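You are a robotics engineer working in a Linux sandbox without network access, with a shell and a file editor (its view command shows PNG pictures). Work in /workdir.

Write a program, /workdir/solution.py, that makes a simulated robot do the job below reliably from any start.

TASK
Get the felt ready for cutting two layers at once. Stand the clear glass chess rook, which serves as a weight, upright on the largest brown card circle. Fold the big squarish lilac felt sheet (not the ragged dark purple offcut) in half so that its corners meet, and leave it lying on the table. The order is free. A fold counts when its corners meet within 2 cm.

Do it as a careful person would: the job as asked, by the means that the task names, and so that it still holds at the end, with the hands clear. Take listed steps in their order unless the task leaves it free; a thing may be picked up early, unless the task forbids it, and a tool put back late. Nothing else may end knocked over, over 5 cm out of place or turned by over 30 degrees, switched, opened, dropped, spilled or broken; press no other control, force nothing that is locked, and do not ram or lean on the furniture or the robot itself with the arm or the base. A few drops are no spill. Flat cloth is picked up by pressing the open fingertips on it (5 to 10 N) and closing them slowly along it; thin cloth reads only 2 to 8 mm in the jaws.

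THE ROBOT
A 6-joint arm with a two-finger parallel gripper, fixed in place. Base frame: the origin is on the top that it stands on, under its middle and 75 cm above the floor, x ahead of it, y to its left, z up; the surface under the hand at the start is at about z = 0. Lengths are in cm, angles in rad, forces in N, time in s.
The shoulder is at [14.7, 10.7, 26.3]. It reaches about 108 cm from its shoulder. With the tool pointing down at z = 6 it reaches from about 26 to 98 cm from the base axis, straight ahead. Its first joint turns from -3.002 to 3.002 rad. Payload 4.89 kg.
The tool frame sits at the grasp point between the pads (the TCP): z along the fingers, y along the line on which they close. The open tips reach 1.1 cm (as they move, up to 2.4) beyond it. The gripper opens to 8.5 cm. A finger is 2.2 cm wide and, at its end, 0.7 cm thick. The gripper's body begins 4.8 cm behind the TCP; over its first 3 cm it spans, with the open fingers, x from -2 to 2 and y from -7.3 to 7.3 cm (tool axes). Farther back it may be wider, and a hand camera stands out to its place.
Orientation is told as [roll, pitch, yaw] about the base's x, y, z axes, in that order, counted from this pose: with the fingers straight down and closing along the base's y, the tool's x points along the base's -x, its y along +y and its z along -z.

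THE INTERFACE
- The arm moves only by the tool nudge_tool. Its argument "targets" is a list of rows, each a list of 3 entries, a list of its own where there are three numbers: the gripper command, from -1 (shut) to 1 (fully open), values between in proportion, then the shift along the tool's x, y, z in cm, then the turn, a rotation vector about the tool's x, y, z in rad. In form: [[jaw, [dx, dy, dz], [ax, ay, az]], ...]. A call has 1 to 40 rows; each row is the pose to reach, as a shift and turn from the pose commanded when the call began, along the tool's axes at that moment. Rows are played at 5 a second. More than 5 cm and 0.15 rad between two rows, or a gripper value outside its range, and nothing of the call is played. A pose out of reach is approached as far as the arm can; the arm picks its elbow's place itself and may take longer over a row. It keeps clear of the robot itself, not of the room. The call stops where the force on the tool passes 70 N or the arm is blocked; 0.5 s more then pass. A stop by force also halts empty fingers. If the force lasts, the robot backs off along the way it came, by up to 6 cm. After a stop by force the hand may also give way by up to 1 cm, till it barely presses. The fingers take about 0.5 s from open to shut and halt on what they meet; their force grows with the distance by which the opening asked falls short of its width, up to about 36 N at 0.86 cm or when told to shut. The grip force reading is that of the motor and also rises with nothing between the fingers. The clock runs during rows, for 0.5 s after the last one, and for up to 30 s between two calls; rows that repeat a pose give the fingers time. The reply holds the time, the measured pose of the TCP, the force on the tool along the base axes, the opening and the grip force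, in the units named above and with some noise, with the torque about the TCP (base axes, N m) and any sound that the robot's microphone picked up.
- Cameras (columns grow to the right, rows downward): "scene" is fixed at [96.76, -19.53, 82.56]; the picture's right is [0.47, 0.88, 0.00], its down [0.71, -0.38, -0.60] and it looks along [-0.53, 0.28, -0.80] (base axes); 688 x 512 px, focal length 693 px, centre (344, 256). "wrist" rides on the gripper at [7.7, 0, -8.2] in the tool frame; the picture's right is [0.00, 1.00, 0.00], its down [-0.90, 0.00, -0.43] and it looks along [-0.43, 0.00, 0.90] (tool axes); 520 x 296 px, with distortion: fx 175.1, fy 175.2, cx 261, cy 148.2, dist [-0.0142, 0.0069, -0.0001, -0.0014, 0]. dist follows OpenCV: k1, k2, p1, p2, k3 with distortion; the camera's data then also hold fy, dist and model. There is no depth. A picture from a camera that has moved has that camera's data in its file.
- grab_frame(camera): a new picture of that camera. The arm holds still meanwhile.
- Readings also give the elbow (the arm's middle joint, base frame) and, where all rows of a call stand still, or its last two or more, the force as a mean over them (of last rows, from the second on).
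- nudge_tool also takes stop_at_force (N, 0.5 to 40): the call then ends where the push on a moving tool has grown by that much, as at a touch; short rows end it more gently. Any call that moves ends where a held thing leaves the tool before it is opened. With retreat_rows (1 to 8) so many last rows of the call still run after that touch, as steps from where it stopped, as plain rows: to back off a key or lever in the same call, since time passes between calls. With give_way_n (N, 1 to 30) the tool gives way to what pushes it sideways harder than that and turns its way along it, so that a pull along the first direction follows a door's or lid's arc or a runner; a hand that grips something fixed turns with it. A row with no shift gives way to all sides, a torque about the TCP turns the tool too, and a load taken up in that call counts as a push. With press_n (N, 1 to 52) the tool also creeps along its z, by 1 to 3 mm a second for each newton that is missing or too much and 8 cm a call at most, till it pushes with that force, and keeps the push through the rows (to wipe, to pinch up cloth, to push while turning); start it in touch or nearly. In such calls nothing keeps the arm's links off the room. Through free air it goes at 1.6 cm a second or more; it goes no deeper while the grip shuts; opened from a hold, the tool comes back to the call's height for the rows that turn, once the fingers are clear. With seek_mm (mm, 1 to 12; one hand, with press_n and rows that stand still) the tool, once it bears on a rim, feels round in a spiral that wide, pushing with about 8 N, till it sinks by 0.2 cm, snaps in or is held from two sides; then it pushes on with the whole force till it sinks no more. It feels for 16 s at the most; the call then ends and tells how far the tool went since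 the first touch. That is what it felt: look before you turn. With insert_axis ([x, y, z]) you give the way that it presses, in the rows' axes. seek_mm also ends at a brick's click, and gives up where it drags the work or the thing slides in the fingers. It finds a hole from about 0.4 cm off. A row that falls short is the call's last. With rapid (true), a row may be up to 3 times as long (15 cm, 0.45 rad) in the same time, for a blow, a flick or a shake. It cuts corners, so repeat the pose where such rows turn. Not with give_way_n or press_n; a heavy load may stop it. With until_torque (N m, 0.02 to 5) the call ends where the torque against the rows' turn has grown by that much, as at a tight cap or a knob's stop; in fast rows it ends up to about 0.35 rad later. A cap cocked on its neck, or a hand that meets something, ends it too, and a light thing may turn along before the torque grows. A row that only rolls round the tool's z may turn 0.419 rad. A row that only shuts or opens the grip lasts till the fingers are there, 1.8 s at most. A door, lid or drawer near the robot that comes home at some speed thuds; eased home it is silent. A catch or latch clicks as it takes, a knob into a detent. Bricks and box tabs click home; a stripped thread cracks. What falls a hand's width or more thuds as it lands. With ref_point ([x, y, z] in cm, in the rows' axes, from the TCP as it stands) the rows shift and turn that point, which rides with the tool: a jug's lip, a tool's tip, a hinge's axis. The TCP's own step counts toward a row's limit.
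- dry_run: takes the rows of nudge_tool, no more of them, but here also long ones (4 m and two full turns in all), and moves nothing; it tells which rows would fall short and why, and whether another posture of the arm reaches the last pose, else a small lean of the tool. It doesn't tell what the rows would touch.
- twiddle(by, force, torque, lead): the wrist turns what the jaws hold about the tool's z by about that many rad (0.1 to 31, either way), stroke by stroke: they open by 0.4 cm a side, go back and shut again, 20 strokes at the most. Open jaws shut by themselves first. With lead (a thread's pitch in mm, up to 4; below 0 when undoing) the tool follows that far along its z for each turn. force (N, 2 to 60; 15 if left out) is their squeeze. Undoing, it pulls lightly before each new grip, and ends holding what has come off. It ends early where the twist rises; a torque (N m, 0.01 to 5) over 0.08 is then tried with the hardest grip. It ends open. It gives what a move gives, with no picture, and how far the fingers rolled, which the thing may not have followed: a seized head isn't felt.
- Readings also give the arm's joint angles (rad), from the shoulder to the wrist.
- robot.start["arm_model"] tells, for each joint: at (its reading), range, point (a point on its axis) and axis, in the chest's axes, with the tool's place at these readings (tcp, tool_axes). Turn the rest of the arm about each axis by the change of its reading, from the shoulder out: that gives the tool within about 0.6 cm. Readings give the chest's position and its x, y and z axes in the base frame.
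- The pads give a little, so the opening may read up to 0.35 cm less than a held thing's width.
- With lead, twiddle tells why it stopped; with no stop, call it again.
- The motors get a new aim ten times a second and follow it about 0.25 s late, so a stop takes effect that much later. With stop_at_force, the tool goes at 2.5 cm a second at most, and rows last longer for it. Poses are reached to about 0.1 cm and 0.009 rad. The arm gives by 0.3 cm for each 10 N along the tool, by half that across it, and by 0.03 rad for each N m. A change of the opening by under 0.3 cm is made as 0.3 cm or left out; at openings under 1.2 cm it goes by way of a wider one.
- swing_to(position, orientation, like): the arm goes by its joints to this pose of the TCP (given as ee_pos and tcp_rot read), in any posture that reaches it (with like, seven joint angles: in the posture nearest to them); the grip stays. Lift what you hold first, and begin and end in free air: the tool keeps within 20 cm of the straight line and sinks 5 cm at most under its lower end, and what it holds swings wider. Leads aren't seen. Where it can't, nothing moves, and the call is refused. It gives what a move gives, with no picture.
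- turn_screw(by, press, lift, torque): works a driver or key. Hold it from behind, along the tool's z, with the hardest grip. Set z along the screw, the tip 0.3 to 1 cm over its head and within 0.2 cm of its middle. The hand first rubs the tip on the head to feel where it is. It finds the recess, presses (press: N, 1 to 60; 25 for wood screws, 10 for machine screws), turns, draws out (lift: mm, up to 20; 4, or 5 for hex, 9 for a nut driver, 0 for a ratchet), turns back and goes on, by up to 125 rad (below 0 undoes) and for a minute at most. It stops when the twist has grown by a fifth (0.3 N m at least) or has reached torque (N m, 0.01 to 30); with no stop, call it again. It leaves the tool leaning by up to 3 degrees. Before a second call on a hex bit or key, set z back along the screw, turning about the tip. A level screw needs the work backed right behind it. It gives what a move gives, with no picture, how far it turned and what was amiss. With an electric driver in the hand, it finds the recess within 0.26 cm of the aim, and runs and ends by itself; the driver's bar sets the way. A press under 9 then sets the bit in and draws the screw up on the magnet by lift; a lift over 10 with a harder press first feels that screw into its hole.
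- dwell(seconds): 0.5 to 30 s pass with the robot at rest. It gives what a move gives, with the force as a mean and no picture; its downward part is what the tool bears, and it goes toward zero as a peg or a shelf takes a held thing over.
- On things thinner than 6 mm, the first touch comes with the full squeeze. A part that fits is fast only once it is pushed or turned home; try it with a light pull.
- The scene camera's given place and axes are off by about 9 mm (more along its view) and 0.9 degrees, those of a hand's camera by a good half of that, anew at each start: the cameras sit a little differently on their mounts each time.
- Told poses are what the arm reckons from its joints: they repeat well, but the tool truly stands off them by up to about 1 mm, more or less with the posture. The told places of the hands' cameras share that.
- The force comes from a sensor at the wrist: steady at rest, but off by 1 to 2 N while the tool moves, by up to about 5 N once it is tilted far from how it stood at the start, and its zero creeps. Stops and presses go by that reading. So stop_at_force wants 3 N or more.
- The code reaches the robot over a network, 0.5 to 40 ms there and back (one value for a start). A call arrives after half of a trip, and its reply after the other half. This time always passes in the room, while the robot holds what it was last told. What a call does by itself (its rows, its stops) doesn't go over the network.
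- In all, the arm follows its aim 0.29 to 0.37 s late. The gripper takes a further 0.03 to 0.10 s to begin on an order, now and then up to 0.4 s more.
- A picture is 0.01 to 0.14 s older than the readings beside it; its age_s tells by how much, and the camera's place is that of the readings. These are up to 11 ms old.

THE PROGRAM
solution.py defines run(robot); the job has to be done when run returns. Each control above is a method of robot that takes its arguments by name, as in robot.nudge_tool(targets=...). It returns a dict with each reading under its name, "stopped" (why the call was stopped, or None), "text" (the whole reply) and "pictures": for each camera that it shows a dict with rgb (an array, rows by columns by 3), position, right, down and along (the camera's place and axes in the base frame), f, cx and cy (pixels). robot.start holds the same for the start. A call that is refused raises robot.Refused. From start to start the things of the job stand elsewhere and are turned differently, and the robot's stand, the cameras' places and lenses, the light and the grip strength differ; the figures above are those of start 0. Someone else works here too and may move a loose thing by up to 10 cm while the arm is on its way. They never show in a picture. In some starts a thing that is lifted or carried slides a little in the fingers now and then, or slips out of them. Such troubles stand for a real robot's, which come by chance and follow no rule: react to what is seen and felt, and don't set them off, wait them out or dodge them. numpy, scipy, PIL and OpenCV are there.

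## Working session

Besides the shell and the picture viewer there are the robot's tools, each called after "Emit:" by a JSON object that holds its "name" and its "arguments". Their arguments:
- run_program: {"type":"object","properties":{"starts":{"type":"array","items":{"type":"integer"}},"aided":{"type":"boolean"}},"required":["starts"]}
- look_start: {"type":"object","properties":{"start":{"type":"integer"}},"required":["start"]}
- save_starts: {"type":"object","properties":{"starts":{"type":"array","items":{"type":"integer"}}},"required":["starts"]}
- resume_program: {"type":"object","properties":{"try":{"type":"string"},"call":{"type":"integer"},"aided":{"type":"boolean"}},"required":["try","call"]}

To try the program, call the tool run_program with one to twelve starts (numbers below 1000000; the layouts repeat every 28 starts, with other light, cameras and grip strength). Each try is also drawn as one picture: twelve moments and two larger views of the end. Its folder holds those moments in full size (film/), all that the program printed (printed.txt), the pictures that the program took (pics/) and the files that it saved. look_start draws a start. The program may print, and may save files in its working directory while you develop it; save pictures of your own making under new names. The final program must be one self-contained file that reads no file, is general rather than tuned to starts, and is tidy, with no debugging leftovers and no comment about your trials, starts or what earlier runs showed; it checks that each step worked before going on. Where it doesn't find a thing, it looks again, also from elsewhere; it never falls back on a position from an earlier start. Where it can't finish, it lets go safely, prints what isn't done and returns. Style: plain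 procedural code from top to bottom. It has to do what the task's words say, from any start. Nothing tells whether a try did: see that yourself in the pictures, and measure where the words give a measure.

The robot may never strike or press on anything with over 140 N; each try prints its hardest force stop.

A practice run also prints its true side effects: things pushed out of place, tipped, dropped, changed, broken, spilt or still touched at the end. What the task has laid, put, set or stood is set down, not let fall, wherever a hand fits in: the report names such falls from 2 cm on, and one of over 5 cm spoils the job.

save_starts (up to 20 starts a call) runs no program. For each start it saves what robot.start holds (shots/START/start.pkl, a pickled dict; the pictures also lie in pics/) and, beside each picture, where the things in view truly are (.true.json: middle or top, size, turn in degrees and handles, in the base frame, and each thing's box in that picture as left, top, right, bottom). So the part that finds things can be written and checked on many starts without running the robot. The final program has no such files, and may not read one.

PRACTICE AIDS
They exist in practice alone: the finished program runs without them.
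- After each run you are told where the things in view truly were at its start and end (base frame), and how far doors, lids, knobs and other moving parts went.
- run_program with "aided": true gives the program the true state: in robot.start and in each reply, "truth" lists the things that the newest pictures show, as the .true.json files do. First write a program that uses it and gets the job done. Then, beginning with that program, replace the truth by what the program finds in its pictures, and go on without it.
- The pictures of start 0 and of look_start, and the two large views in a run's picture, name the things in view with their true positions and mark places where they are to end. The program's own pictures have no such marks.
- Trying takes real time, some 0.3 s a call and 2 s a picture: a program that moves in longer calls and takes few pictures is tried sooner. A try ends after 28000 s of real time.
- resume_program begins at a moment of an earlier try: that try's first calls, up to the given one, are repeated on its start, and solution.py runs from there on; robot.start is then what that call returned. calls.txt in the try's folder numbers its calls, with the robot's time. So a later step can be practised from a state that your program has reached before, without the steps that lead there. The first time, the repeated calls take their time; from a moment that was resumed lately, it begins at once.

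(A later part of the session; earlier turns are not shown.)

View /workdir/dev/ov0.png

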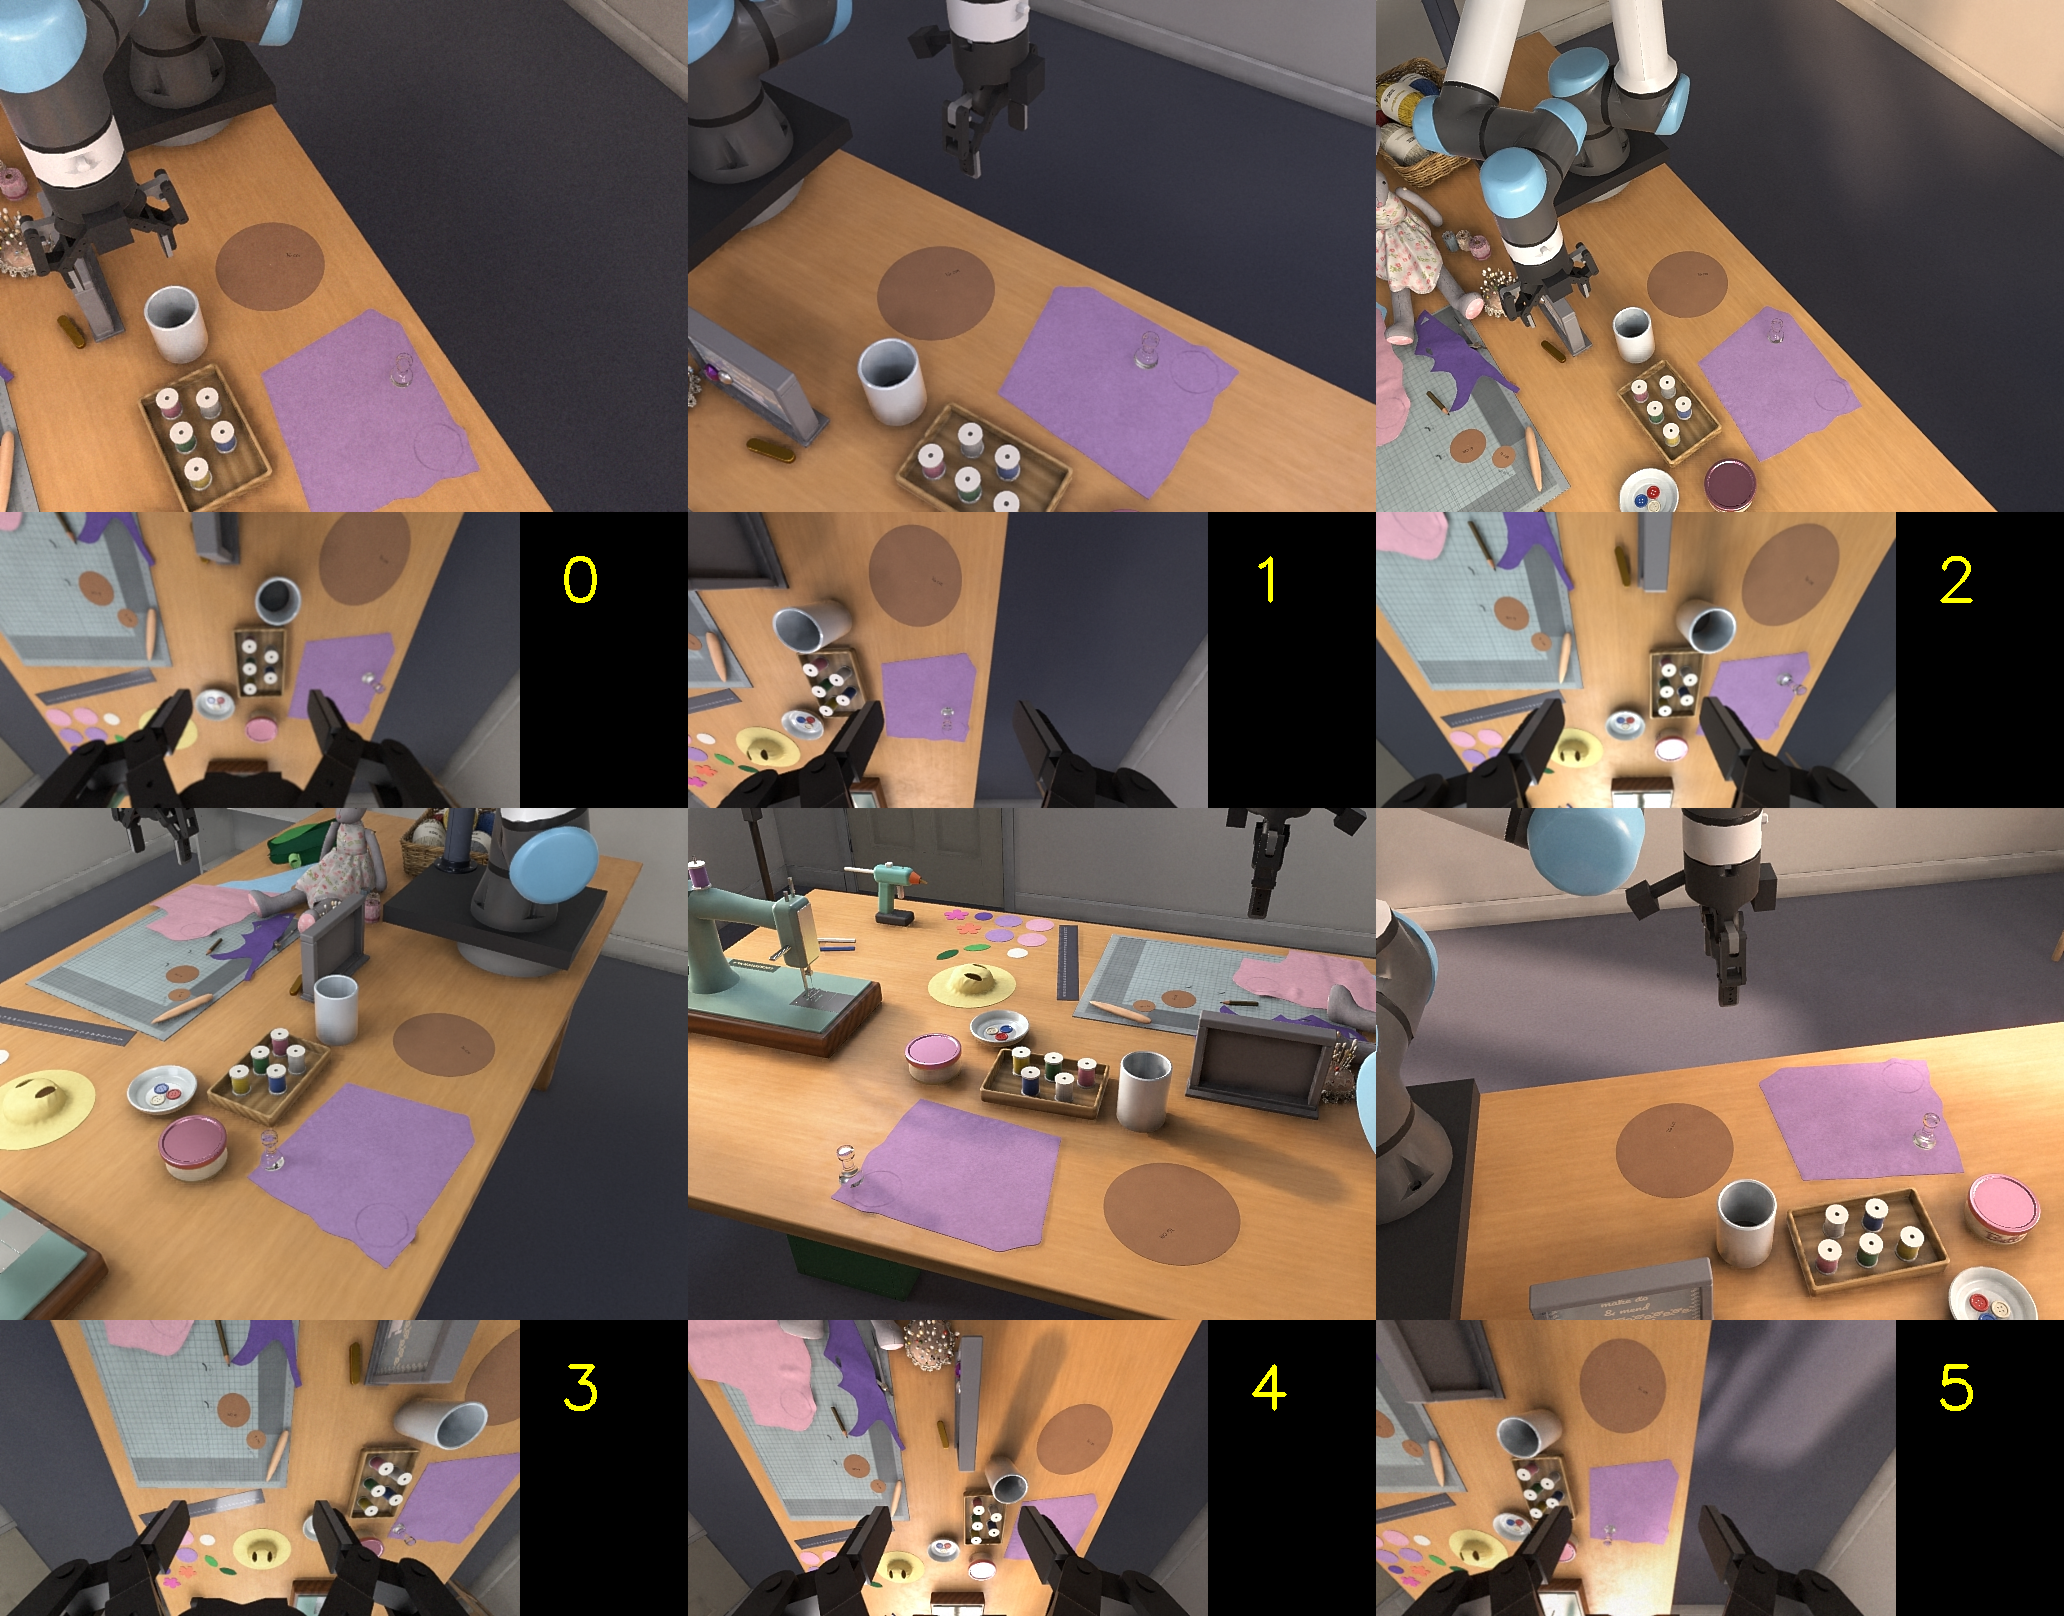

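View /workdir/dev/ov6.png

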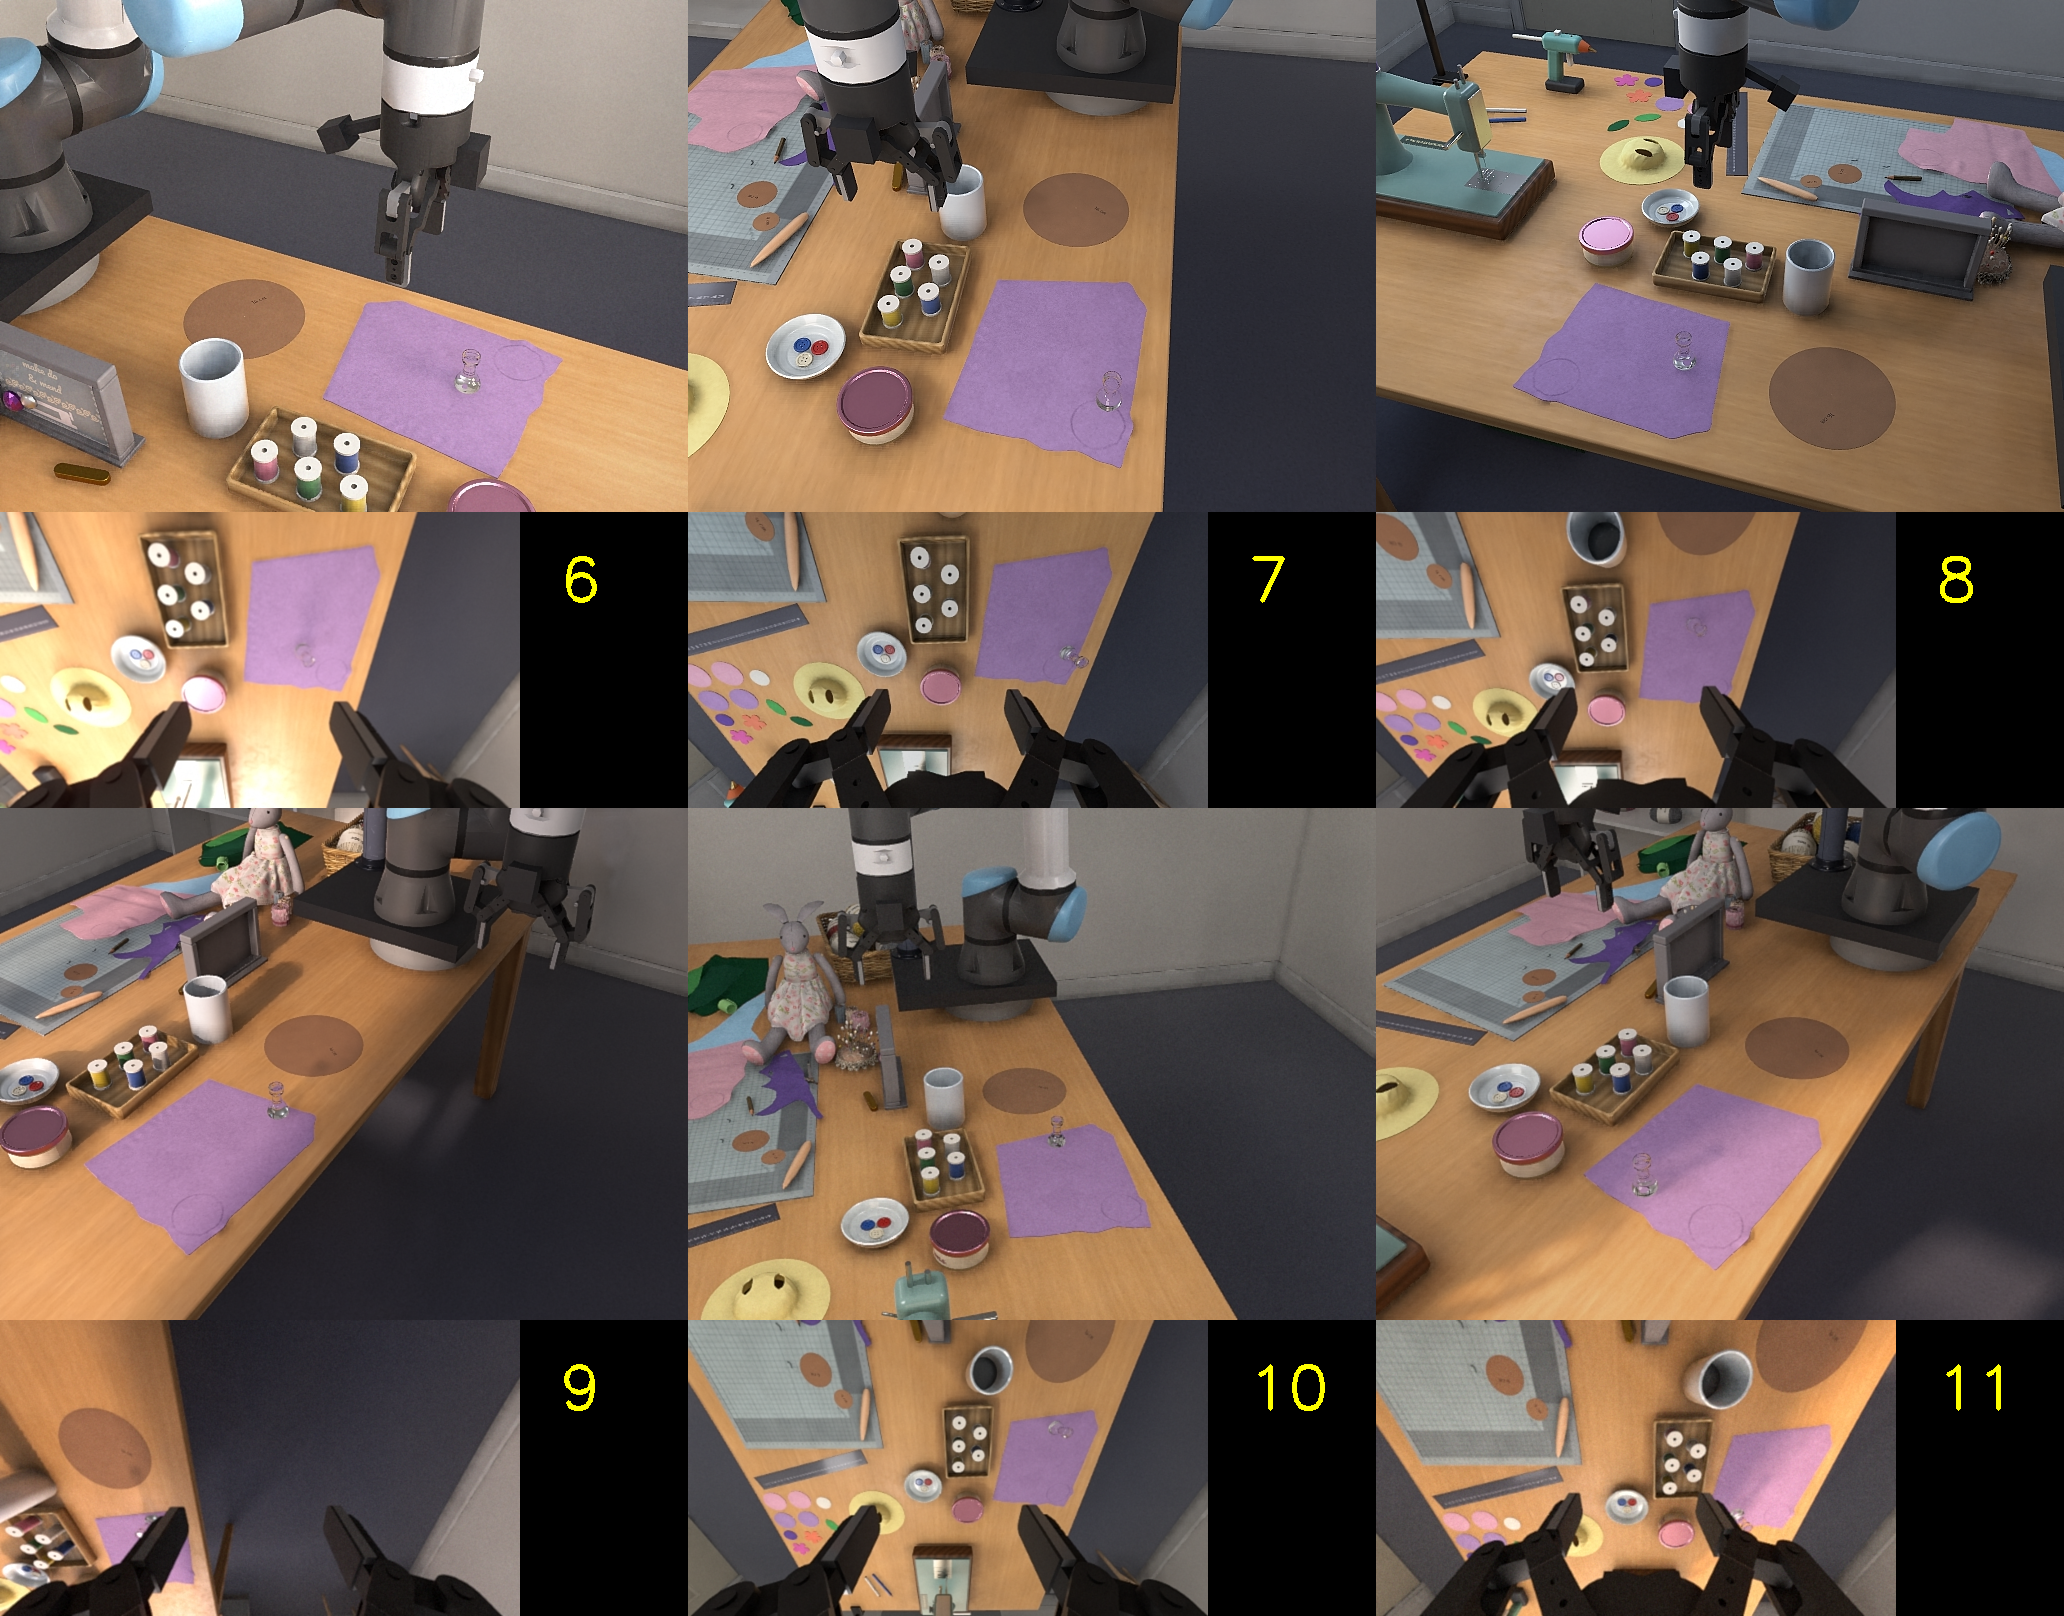

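View /workdir/dev/ov12.png

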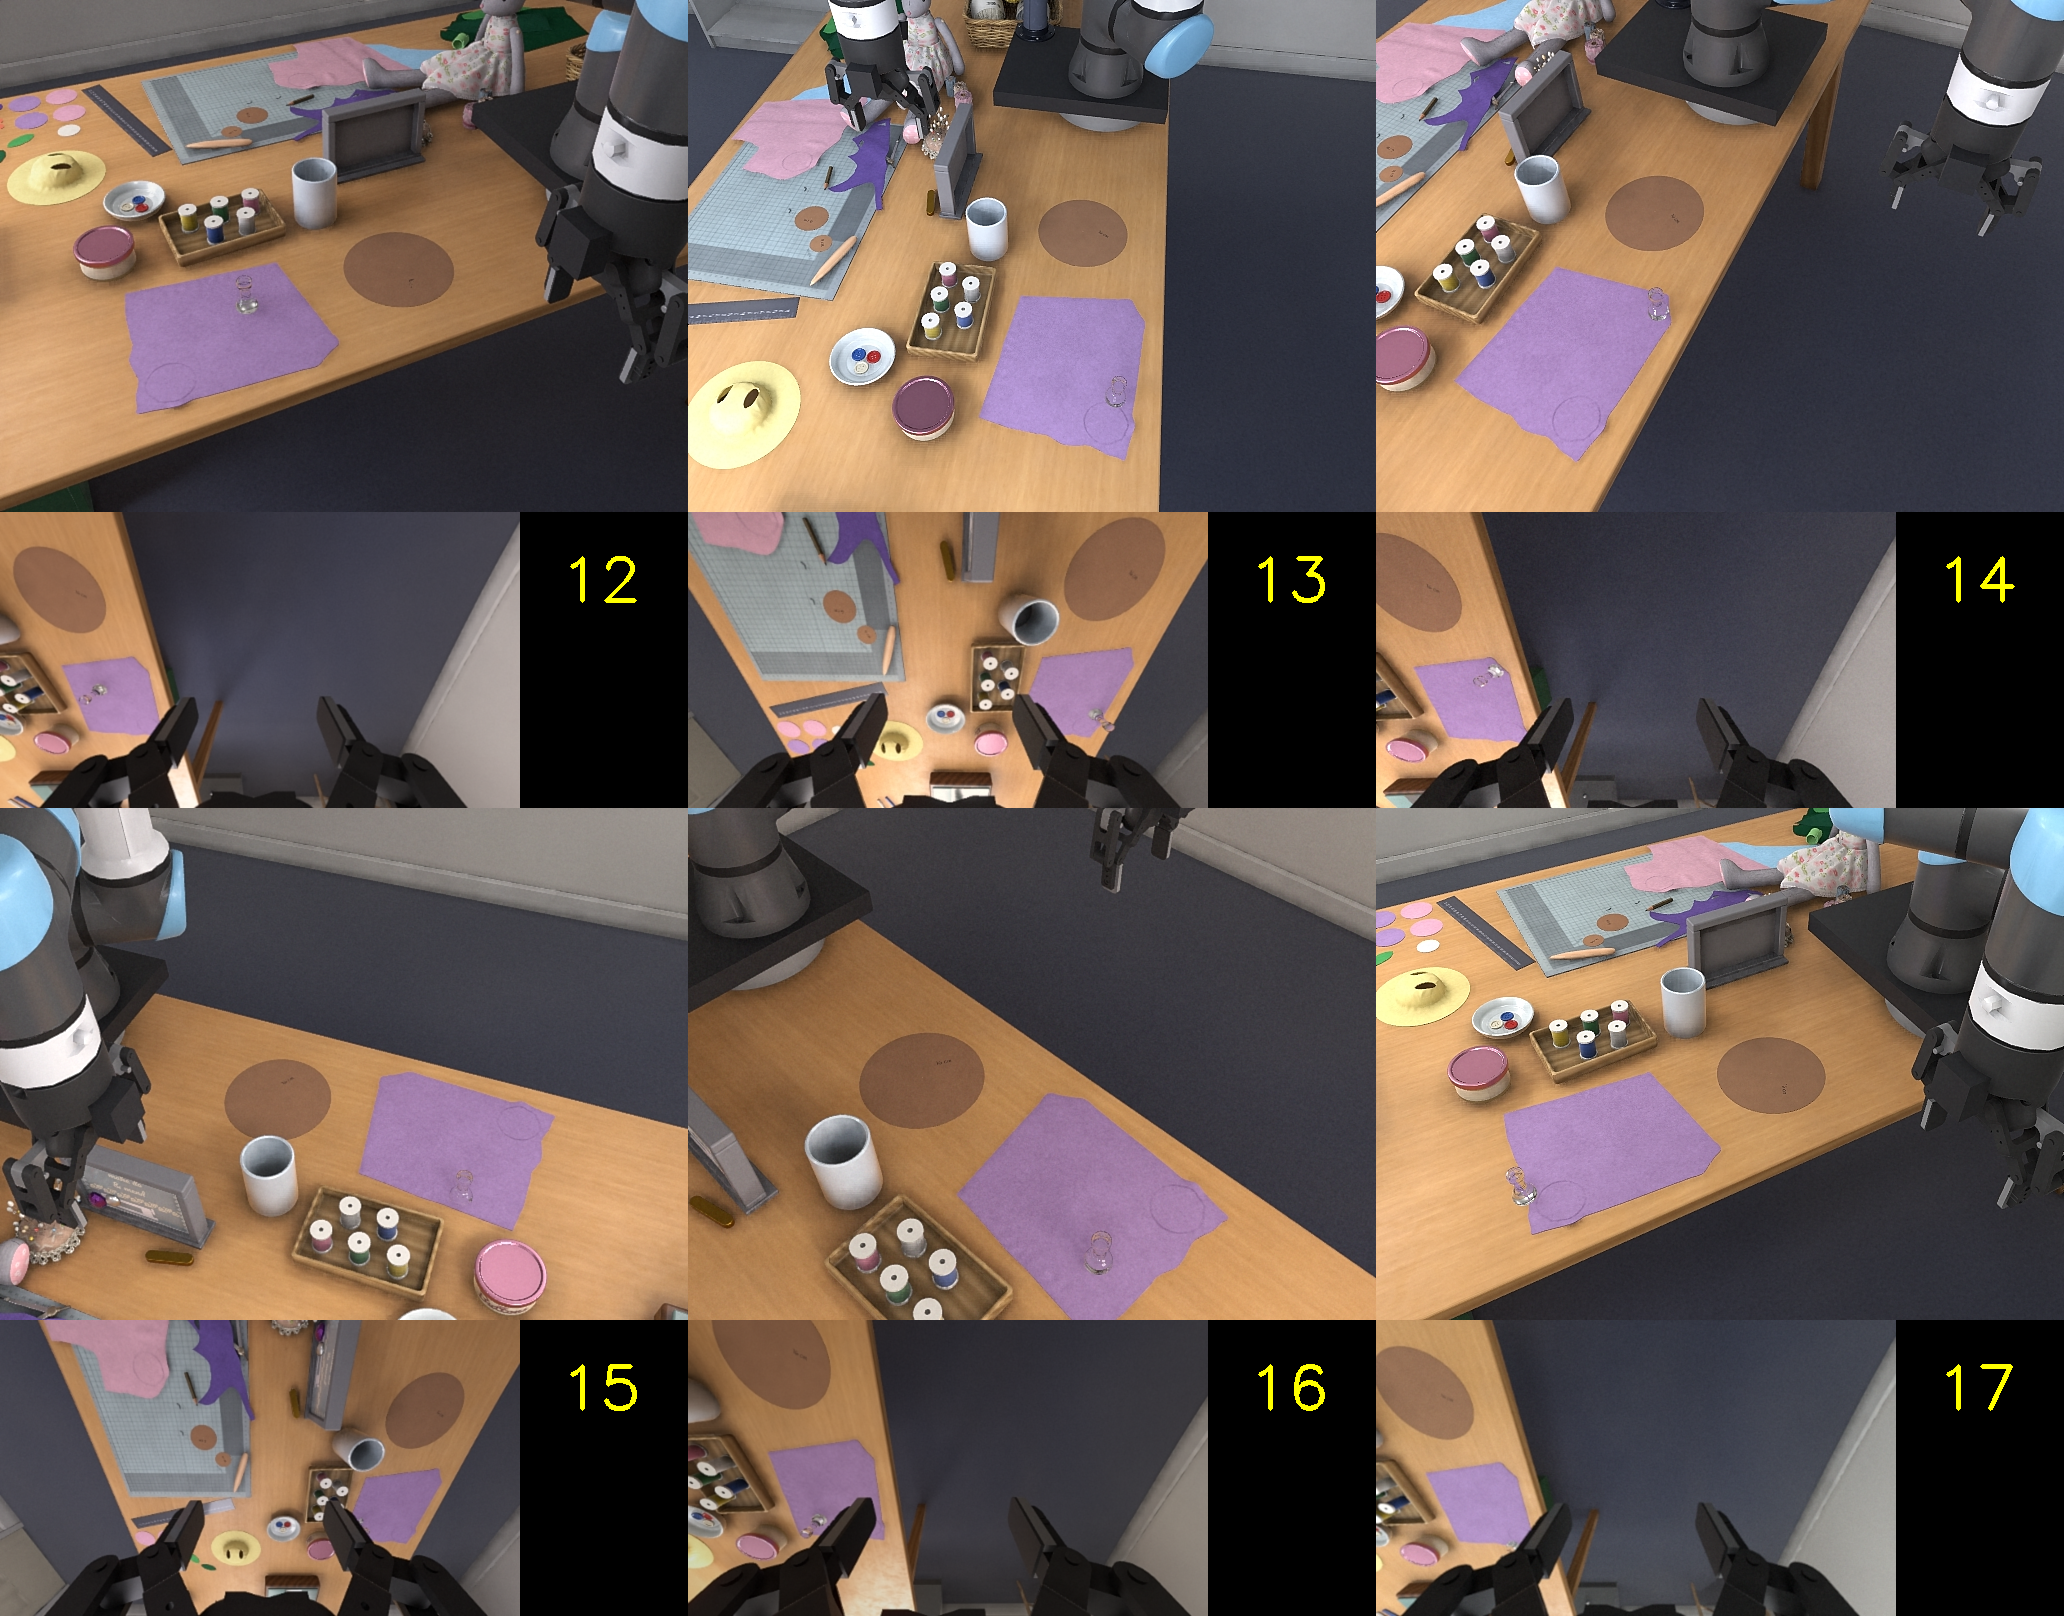

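```bash
cd /workdir && cat > dev/common.py <<'E'
import pickle,json,numpy as np,cv2
def project(cam,P):
    d=np.asarray(P,float)-np.asarray(cam['position'])
    z=d@np.asarray(cam['along']); x=d@np.asarray(cam['right'])/z; y=d@np.asarray(cam['down'])/z
    if cam.get('dist') is not None:
        k1,k2,p1,p2,k3=cam['dist']; r=x*x+y*y; g=1+r*(k1+r*(k2+r*k3))
        x,y=x*g+2*p1*x*y+p2*(r+2*x*x),y*g+p1*(r+2*y*y)+2*p2*x*y
    return np.stack([cam['cx']+cam['f']*x,cam['cy']+cam.get('fy',cam['f'])*y],-1)
def top(cam,x0,x1,y0,y1,res=0.05,z=0.1):
    X,Y=np.meshgrid(np.arange(x0,x1,res),np.arange(y0,y1,res),indexing='ij')
    uv=project(cam,np.stack([X,Y,X*0+z],-1)).astype(np.float32)
    return cv2.remap(cam['rgb'],uv[...,0],uv[...,1],cv2.INTER_CUBIC)
def start(s): return pickle.load(open(f'/workdir/shots/{s}/start.pkl','rb'))
def truth(s):
    t=json.load(open(f'/workdir/shots/{s}/pics/000_scene.true.json'))['things']
    return {x['name']:x for x in t}
def loadpic(p):
    c=json.load(open(p.replace('.png','.json'))); c['rgb']=cv2.imread(p)[:,:,::-1].copy()
    for k in('position','right','down','along'): c[k]=np.array(c[k])
    return c
E
cat > dev/t1.py <<'E'
from common import *
ims=[]
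for s in (7,20):
    d=start(s);t=truth(s)['lilac felt sheet'];c=t['centre']
    x0,y0=c[0]-18,c[1]-18
    im=top(d['pictures']['scene'],x0,x0+36,y0,y0+36)[:720,:720].copy()
    for p in t['own_corners']: cv2.circle(im,(int((p[1]-y0)/.05),int((p[0]-x0)/.05)),4,(0,255,0),1)
    ims.append(im)
cv2.imwrite('/workdir/dev/a.png',np.hstack(ims)[:,:,::-1])
for s in range(28):
    d=start(s);w=d['pictures']['wrist']
    print(s,np.round(w['position']-d['ee_pos'],2),w['along'],w['right'],w['f'],w['cx'],w['cy'],w['dist'])
E
cd dev && python3 t1.py
```

```text
0 [-7.79  0.1   8.18] [ 0.4314 -0.0015 -0.9022] [ 8.0e-04  1.0e+00 -1.3e-03] 175.1 261.0 148.2 [-0.0142  0.0069 -0.0001 -0.0014  0.    ]
1 [-7.61  0.17  8.16] [ 4.288e-01 -2.000e-04 -9.034e-01] [1.4e-03 1.0e+00 4.0e-04] 175.1 261.0 148.2 [-0.0142  0.0069 -0.0001 -0.0014  0.    ]
2 [-7.82  0.    8.16] [ 4.319e-01 -8.000e-04 -9.019e-01] [ 1.6e-03  1.0e+00 -1.0e-04] 175.1 261.0 148.2 [-0.0142  0.0069 -0.0001 -0.0014  0.    ]
3 [-7.85  0.02  8.17] [ 0.4322  0.0013 -0.9018] [-2.7e-03  1.0e+00  1.0e-04] 175.1 261.0 148.2 [-0.0142  0.0069 -0.0001 -0.0014  0.    ]
4 [-7.78  0.11  8.17] [ 4.310e-01  1.000e-04 -9.023e-01] [8.e-04 1.e+00 5.e-04] 175.1 261.0 148.2 [-0.0142  0.0069 -0.0001 -0.0014  0.    ]
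5 [-7.58  0.15  8.2 ] [ 4.302e-01 -1.000e-04 -9.027e-01] [-6.e-04  1.e+00 -3.e-04] 175.1 261.0 148.2 [-0.0142  0.0069 -0.0001 -0.0014  0.    ]
6 [-7.58 -0.11  8.17] [ 4.297e-01 -7.000e-04 -9.030e-01] [ 1.e-03  1.e+00 -4.e-04] 175.1 261.0 148.2 [-0.0142  0.0069 -0.0001 -0.0014  0.    ]
7 [-7.7   0.19  8.2 ] [ 4.303e-01  8.000e-04 -9.027e-01] [2.e-04 1.e+00 1.e-03] 175.1 261.0 148.2 [-0.0142  0.0069 -0.0001 -0.0014  0.    ]
8 [-7.73  0.15  8.22] [ 4.304e-01  1.000e-04 -9.026e-01] [-2.e-04  1.e+00  0.e+00] 175.1 261.0 148.2 [-0.0142  0.0069 -0.0001 -0.0014  0.    ]
9 [-7.8  -0.1   8.19] [ 4.299e-01 -3.000e-04 -9.029e-01] [ 1.e-04  1.e+00 -4.e-04] 175.1 261.0 148.2 [-0.0142  0.0069 -0.0001 -0.0014  0.    ]
10 [-7.72  0.13  8.19] [ 0.4311 -0.0015 -0.9023] [ 0.0012  1.     -0.001 ] 175.1 261.0 148.2 [-0.0142  0.0069 -0.0001 -0.0014  0.    ]
11 [-7.42 -0.05  7.94] [ 0.4298  0.0019 -0.9029] [-5.0e-04  1.0e+00  1.8e-03] 175.1 261.0 148.2 [-0.0142  0.0069 -0.0001 -0.0014  0.    ]
12 [-7.58  0.    8.16] [ 0.4293  0.0031 -0.9031] [-0.0036  1.      0.0017] 175.1 261.0 148.2 [-0.0142  0.0069 -0.0001 -0.0014  0.    ]
13 [-7.81  0.02  8.19] [ 4.306e-01  3.000e-04 -9.026e-01] [5.e-04 1.e+00 6.e-04] 175.1 261.0 148.2 [-0.0142  0.0069 -0.0001 -0.0014  0.    ]
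14 [-7.52  0.03  8.19] [ 0.4305 -0.     -0.9026] [-4.e-04  1.e+00 -1.e-04] 175.1 261.0 148.2 [-0.0142  0.0069 -0.0001 -0.0014  0.    ]
15 [-7.6   0.11  8.2 ] [ 4.298e-01  6.000e-04 -9.029e-01] [5.e-04 1.e+00 1.e-03] 175.1 261.0 148.2 [-0.0142  0.0069 -0.0001 -0.0014  0.    ]
16 [-7.6  -0.13  8.19] [ 4.314e-01 -2.000e-04 -9.022e-01] [ 2.e-04  1.e+00 -1.e-04] 175.1 261.0 148.2 [-0.0142  0.0069 -0.0001 -0.0014  0.    ]
17 [-7.63 -0.12  8.18] [ 4.307e-01  1.000e-04 -9.025e-01] [-8.e-04  1.e+00 -3.e-04] 175.1 261.0 148.2 [-0.0142  0.0069 -0.0001 -0.0014  0.    ]
18 [-7.81  0.19  8.16] [ 4.297e-01 -3.000e-04 -9.030e-01] [9.e-04 1.e+00 0.e+00] 175.1 261.0 148.2 [-0.0142  0.0069 -0.0001 -0.0014  0.    ]
19 [-7.59 -0.1   8.17] [ 4.310e-01 -9.000e-04 -9.023e-01] [ 0.     1.    -0.001] 175.1 261.0 148.2 [-0.0142  0.0069 -0.0001 -0.0014  0.    ]
20 [-7.53 -0.05  8.17] [ 0.4295 -0.0018 -0.903 ] [ 0.0018  1.     -0.0011] 175.1 261.0 148.2 [-0.0142  0.0069 -0.0001 -0.0014  0.    ]
21 [-7.72 -0.18  8.18] [ 0.4308  0.0016 -0.9024] [-7.0e-04  1.0e+00  1.5e-03] 175.1 261.0 148.2 [-0.0142  0.0069 -0.0001 -0.0014  0.    ]
22 [-7.52 -0.08  8.19] [ 4.299e-01  4.000e-04 -9.029e-01] [0.0019 1.     0.0015] 175.1 261.0 148.2 [-0.0142  0.0069 -0.0001 -0.0014  0.    ]
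23 [-7.59  0.07  8.19] [ 4.296e-01 -9.000e-04 -9.031e-01] [-8.0e-04  1.0e+00 -1.3e-03] 175.1 261.0 148.2 [-0.0142  0.0069 -0.0001 -0.0014  0.    ]
24 [-7.57 -0.02  8.15] [ 4.304e-01  3.000e-04 -9.026e-01] [1.e-03 1.e+00 7.e-04] 175.1 261.0 148.2 [-0.0142  0.0069 -0.0001 -0.0014  0.    ]
25 [-7.75  0.14  8.19] [ 0.429   0.     -0.9033] [-1.2e-03  1.0e+00 -6.0e-04] 175.1 261.0 148.2 [-0.0142  0.0069 -0.0001 -0.0014  0.    ]
26 [-7.79  0.08  8.15] [ 4.293e-01 -5.000e-04 -9.032e-01] [-0.0011  1.     -0.001 ] 175.1 261.0 148.2 [-0.0142  0.0069 -0.0001 -0.0014  0.    ]
27 [-7.84  0.01  8.17] [ 4.306e-01 -2.000e-04 -9.025e-01] [-3.e-04  1.e+00 -4.e-04] 175.1 261.0 148.2 [-0.0142  0.0069 -0.0001 -0.0014  0.    ]
```

View /workdir/dev/a.png

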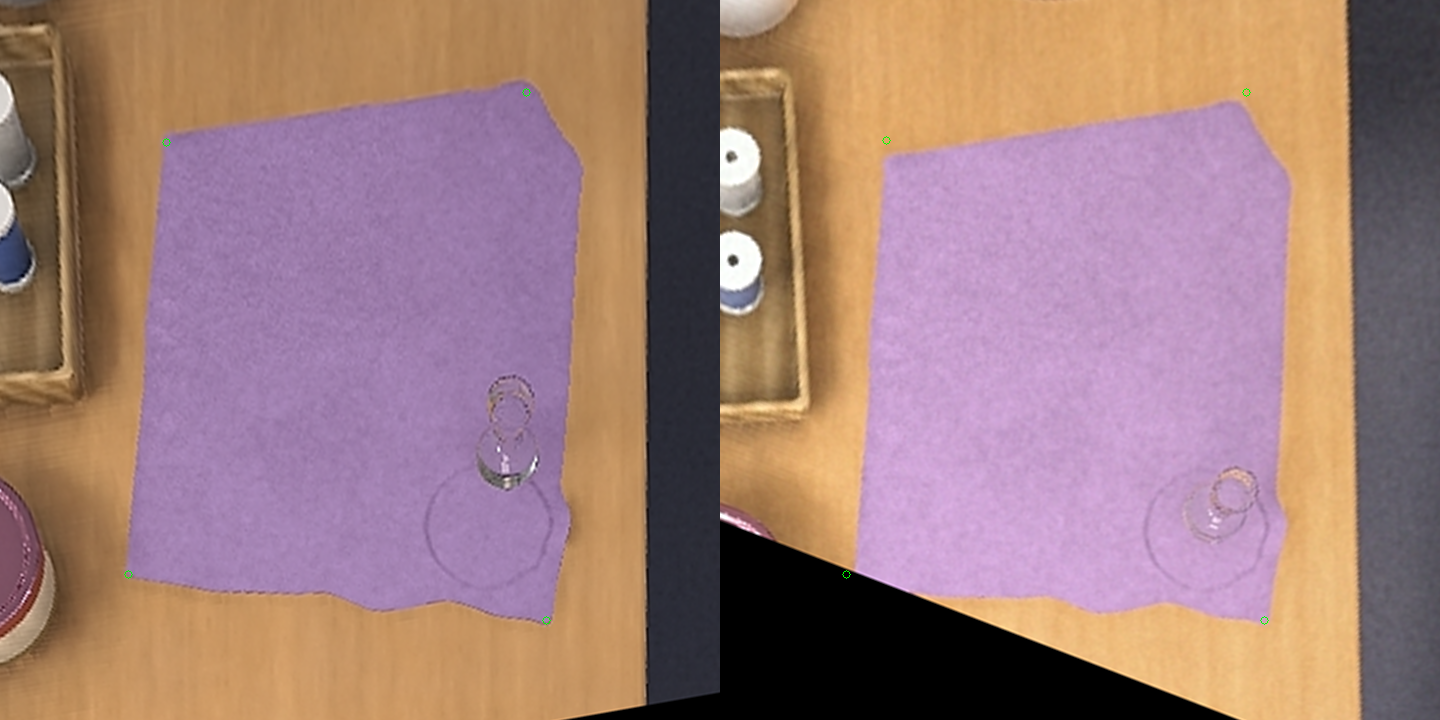

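```bash
cd /workdir && cat > dev/lib0.py <<'E'
import numpy as np, cv2, pickle, time
from scipy.spatial.transform import Rotation as Rot
DOWN = np.diag([-1.0, 1.0, -1.0])
S = {}
def ori(yaw=0.0, pitch=0.0, roll=0.0):
    return Rot.from_euler('xyz', [roll, pitch, yaw]).as_matrix() @ DOWN
def pose():
    r = S['r']
    return np.array(r['ee_pos'], float), Rot.from_euler('xyz', r['tcp_rot']).as_matrix() @ DOWN
def jawcmd(w): return float(np.clip(w / 8.5 * 2 - 1, -1, 1))
def show(tag=''):
    r = S['r']
    print(tag, 't', r['t'], r['ee_pos'], r['tcp_rot'], 'F', r['wrist_force'], 'op', r['opening'], 'g', r['grip_force'], r['stopped'], [l for l in r['text'].split('\n') if l.split(':')[0] not in ('t','ee_pos','tcp_rot','wrist_force','moment','opening','grip_force','joint angles','elbow','chest position','chest axes')])
def play(robot, poses, tag='', **kw):
    for i in range(0, len(poses), 40):
        p0, R0 = pose()
        rows = [[jawcmd(w), [float(v) for v in R0.T @ (np.asarray(p) - p0)], [float(v) for v in Rot.from_matrix(R0.T @ R).as_rotvec()]] for p, R, w in poses[i:i + 40]]
        S['r'] = robot.nudge_tool(targets=rows, **kw)
        S['w'] = poses[min(i + 39, len(poses) - 1)][2]
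        show(tag)
        if S['r']['stopped']: break
    return S['r']
def line(p0, R0, w0, p, R, w, step=4.0, turn=0.13, n=1):
    rv = Rot.from_matrix(R0.T @ R).as_rotvec()
    p = np.asarray(p, float)
    n = int(max(n, np.ceil(np.linalg.norm(p - p0) / step), np.ceil(np.linalg.norm(rv) / turn)))
    return [(p0 + (p - p0) * k / n, R0 @ Rot.from_rotvec(rv * k / n).as_matrix(), w0 + (w - w0) * k / n) for k in range(1, n + 1)]
def go(robot, p=None, R=None, w=None, step=4.0, n=1, hold=0, tag='', **kw):
    p0, R0 = pose()
    L = line(p0, R0, S['w'], p0 if p is None else p, R0 if R is None else R, S['w'] if w is None else w, step, n=n)
    return play(robot, L + [L[-1]] * hold, tag, **kw)
def init(robot):
    S['r'] = robot.start; S['w'] = robot.start['opening']; S['truth'] = {}; S['n'] = 0
    note(robot.start)
def note(r):
    for t in r.get('truth') or []: S['truth'][t['name']] = t
def snap(robot, cam):
    r = robot.grab_frame(camera=cam); note(r)
    return r['pictures'][cam]
def corners(): return np.array(S['truth']['lilac felt sheet']['own_corners'])
def report(tag=''):
    c = corners(); t = S['truth']['lilac felt sheet']
    print(tag, 'corners', c.tolist(), 'AB %.2f CD %.2f BC %.2f AD %.2f' % tuple(np.linalg.norm(c[i] - c[j]) for i, j in ((0, 1), (2, 3), (1, 2), (0, 3))), 'top', t['top_z'], 'open', t['lies_open'])
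E
cat > dev/e1.py <<'E'
def run(robot):
    init(robot)
    print(type(robot.start['truth']), robot.start.keys())
    rk = np.array(S['truth']['glass chess rook']['centre']); c = corners(); m = c.mean(0)
    card = np.array(S['truth']['large card circle']['centre'])
    r = go(robot, [m[0], m[1], 16], ori(), 8.5); print(r.keys(), r['pictures'].keys()); snap(robot, 'wrist')
    go(robot, [m[0]+9, m[1], 16], ori(0, 0.44), 8.5); snap(robot, 'wrist')
    go(robot, [rk[0], rk[1], 9], ori(), 8.5); snap(robot, 'wrist')
    go(robot, [rk[0], rk[1], 4.5], ori(), 8.5, step=2); snap(robot, 'wrist')
    go(robot, w=0, n=8, hold=2); snap(robot, 'wrist'); snap(robot, 'scene')
    go(robot, [rk[0], rk[1], 6.2], ori(), step=1)
    go(robot, [card[0], card[1], 6.2], ori(), step=2); snap(robot, 'wrist')
    go(robot, [card[0], card[1], 3.5], ori(), step=0.25, stop_at_force=3)
    go(robot, w=8.5, n=6)
    go(robot, [card[0], card[1], 14], ori()); snap(robot, 'wrist'); snap(robot, 'scene')
    print(S['truth']['glass chess rook'])
    report()
E
cat dev/lib0.py dev/e1.py > solution.py
```

```text
(no output)
```

Emit:
{"name": "run_program", "arguments": {"starts": [6], "aided": true}}

```text
start 6: the program ran to its end; ended at 21 s after 19 calls; force stops 0; side effects: none; picture: runs/003_start6/film.png
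truly, at the start (base frame, cm): glass chess rook middle [65.7, 5.7, 2.6], turned -50.0 degrees; large card circle middle [35.0, 5.0, 0.0], its own corners [[29.3, -0.7, 0.0], [40.7, -0.7, 0.0], [40.7, 10.7, 0.0], [29.3, 10.7, 0.0]], 100% lying open; lilac felt sheet middle [62.0, 6.0, 0.1], its own corners [[50.9, -3.5, 0.1], [72.5, -5.8, 0.2], [75.2, 15.1, 0.1], [48.7, 14.5, 0.1]], 100% lying open; craft table top [36.0, -25.8, 0.0], turned 0.0 degrees; thread spool middle [57.7, -11.3, 2.4], turned 0.0 degrees; thread spool middle [52.7, -11.3, 2.4], turned 0.0 degrees; thread spool middle [60.5, -15.7, 2.4], turned 0.0 degrees; thread spool middle [55.5, -15.7, 2.4], turned 0.0 degrees; button tin lid middle [73.5, -13.0, 3.6], turned 0.0 degrees; wooden spool tray middle [56.0, -13.5, 1.1], turned 2.0 degrees; thread spool middle [50.5, -15.7, 2.4], turned 0.0 degrees; button tin middle [73.5, -13.0, 1.9], turned 0.0 degrees; pencil pot middle [41.5, -11.0, 4.5], turned 0.0 degrees; button middle [66.3, -23.3, 0.9], turned 30.0 degrees; button dish middle [67.0, -24.5, 1.2], turned 0.0 degrees; button middle [68.4, -24.5, 0.9], turned 0.0 degrees
truly, at the end (base frame, cm): glass chess rook middle [35.1, 5.1, 2.5], turned -51.0 degrees; large card circle middle [35.0, 5.0, 0.0], its own corners [[29.3, -0.7, 0.0], [40.7, -0.7, 0.0], [40.7, 10.7, 0.0], [29.3, 10.7, 0.0]], 100% lying open; lilac felt sheet middle [62.0, 6.0, 0.1], its own corners [[50.9, -3.5, 0.1], [72.5, -5.8, 0.2], [75.2, 15.1, 0.1], [48.7, 14.5, 0.1]], 100% lying open; craft table top [36.0, -25.8, 0.0], turned 0.0 degrees; pencil pot middle [41.5, -11.0, 4.5], turned 0.0 degrees; thread spool middle [52.7, -11.3, 2.4], turned 0.0 degrees; framed magnet board middle [27.0, -19.5, 6.4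], turned 0.0 degrees; thread spool middle [50.5, -15.7, 2.4], turned 0.0 degrees; dome magnet middle [23.8, -21.1, 4.1], turned 0.0 degrees; thread spool middle [57.7, -11.3, 2.4], turned 0.0 degrees; wooden spool tray middle [56.0, -13.5, 1.1], turned 2.0 degrees; thread spool middle [55.5, -15.7, 2.4], turned 0.0 degrees; crystal magnet middle [21.1, -21.2, 2.8], turned 0.0 degrees; brass pattern weight middle [33.1, -24.0, 0.5], turned 14.0 degrees; thread spool middle [60.5, -15.7, 2.4], turned 0.0 degrees; button tin lid middle [73.5, -13.0, 3.6], turned 0.0 degrees
orce', 'joint angles', 'elbow', 'chest position', 'chest axes', 'truth', 'pictures', 'arm_model'])
 t 1.3 [61.79, 5.05, 15.98] [-0.002, 0.002, 0.0] F [-0.2, 0.5, 0.2] op 8.52 g 0.0 None ["joints allow a turn about the tool's z of: [3.142, -2.793]"]
dict_keys(['stopped', 'text', 't', 'ee_pos', 'tcp_rot', 'wrist_force', 'moment', 'opening', 'grip_force', 'joint angles', 'elbow', "joints allow a turn about the tool's z of", 'chest position', 'chest axes', 'truth', 'pictures']) dict_keys([])
 t 2.9 [70.84, 5.1, 16.05] [0.006, 0.438, 0.002] F [1.8, 0.9, 0.2] op 8.52 g 0.0 None ["joints allow a turn about the tool's z of: [3.142, -2.967]"]
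 t 4.4 [65.75, 5.63, 9.02] [-0.002, 0.003, -0.002] F [0.0, -0.6, 0.3] op 8.52 g 0.2 None ["joints allow a turn about the tool's z of: [3.142, -2.793]"]
 t 5.8 [65.68, 5.7, 4.49] [0.0, -0.004, -0.002] F [-0.8, 0.0, -0.2] op 8.52 g 0.1 None ["joints allow a turn about the tool's z of: [3.142, -2.793]"]
 t 10.0 [65.68, 5.7, 4.46] [0.0, -0.004, -0.002] F [-0.4, -0.2, -0.2] op 2.0 g 37.2 None ['mean force: [-0.55, -0.14, -0.07]', "joints allow a turn about the tool's z of: [3.142, -2.793]"]
 t 11.1 [65.68, 5.67, 6.19] [-0.004, 0.003, 0.007] F [0.1, -0.4, -1.8] op 2.0 g 37.9 None ["joints allow a turn about the tool's z of: [3.142, -2.793]"]
 t 15.1 [35.01, 5.17, 6.11] [-0.002, 0.0, -0.002] F [-0.6, 0.3, -0.9] op 2.0 g 37.5 None ["joints allow a turn about the tool's z of: [3.316, -2.618]"]
 t 17.6 [35.04, 5.1, 4.42] [-0.002, 0.0, -0.002] F [-1.7, -0.3, -1.1] op 2.0 g 37.2 stopped in row 10: the force on the tool changed by as much as was asked; the commanded pose now lies on the row's line, as far along as the tool got ["joints allow a turn about the tool's z of: [3.316, -2.618]", "stopped in row 10: the force on the tool changed by as much as was asked; the commanded pose now lies on the row's line, as far along as the tool got"]
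 t 19.5 [35.0, 5.09, 4.37] [0.006, 0.004, -0.002] F [-0.1, -0.2, 0.2] op 8.52 g 0.1 None ['mean force: [-0.17, -0.2, 0.1]', "joints allow a turn about the tool's z of: [3.316, -2.618]"]
 t 20.8 [34.92, 5.0, 14.06] [0.002, -0.009, -0.002] F [-1.1, 0.2, -1.0] op 8.52 g 0.1 None ["joints allow a turn about the tool's z of: [3.316, -2.618]"]
{'name': 'glass chess rook', 'centre': [35.1, 5.1, 2.5], 'size': [2.9, 2.8, 4.9], 'yaw': -51.0, 'tilt': 0, 'foot_top_z': [0.1, 5.0]}
 corners [[50.9, -3.5, 0.1], [72.5, -5.8, 0.2], [75.2, 15.1, 0.1], [48.7, 14.5, 0.1]] AB 21.72 CD 26.51 BC 21.07 AD 18.13 top 0.4 open 1.0
```

```bash
cd /workdir; ls
```

```text
dev
pics
runs
shots
solution.py
start0
```

```bash
cd /workdir; ls runs/003_start6 runs/003_start6/*/; cat runs/003_start6/calls.txt | cut -c1-150; cat > dev/mont.py <<'E'
import sys,cv2,numpy as np
cols=int(sys.argv[1]); sc=float(sys.argv[2]); fs=sys.argv[3:]
ims=[cv2.imread(f) for f in fs]
h=max(i.shape[0] for i in ims); w=max(i.shape[1] for i in ims)
rows=-(-len(ims)//cols); M=np.zeros((rows*h,cols*w,3),np.uint8)
for k,i in enumerate(ims):
    i=i.copy(); cv2.putText(i,fs[k].split('/')[-1],(3,14),0,.45,(0,255,255),1)
    M[k//cols*h:k//cols*h+i.shape[0],k%cols*w:k%cols*w+i.shape[1]]=i
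cv2.imwrite('/workdir/dev/a.png',cv2.resize(M,None,fx=sc,fy=sc,interpolation=cv2.INTER_AREA if sc<1 else cv2.INTER_CUBIC))
E
python3 dev/mont.py 3 1 runs/003_start6/pics/*wrist.png
```

```text
runs/003_start6:
calls.txt
film
film.png
pics
printed.txt
solution.py

runs/003_start6/film/:
00_0s.png
01_6s.png
02_6s.png
03_10s.png
04_10s.png
05_15s.png
06_15s.png
07_21s.png
08_21s.png
09_21s.png
10_21s.png
11_21s.png

runs/003_start6/pics/:
000_scene.json
000_scene.png
000_wrist.json
000_wrist.png
002_wrist.json
002_wrist.png
004_wrist.json
004_wrist.png
006_wrist.json
006_wrist.png
009_wrist.json
009_wrist.png
011_wrist.json
011_wrist.png
012_scene.json
012_scene.png
016_wrist.json
016_wrist.png
021_wrist.json
021_wrist.png
022_scene.json
022_scene.png
1 1.3 s nudge_tool
2 1.4 s grab_frame
3 2.9 s nudge_tool
4 2.9 s grab_frame
5 4.4 s nudge_tool
6 4.5 s grab_frame
7 5.8 s nudge_tool
8 5.8 s grab_frame
9 10.0 s nudge_tool
10 10.0 s grab_frame
11 10.0 s grab_frame
12 11.1 s nudge_tool
13 15.1 s nudge_tool
14 15.1 s grab_frame
15 17.6 s nudge_tool
16 19.5 s nudge_tool
17 20.8 s nudge_tool
18 20.9 s grab_frame
19 20.9 s grab_frame
```

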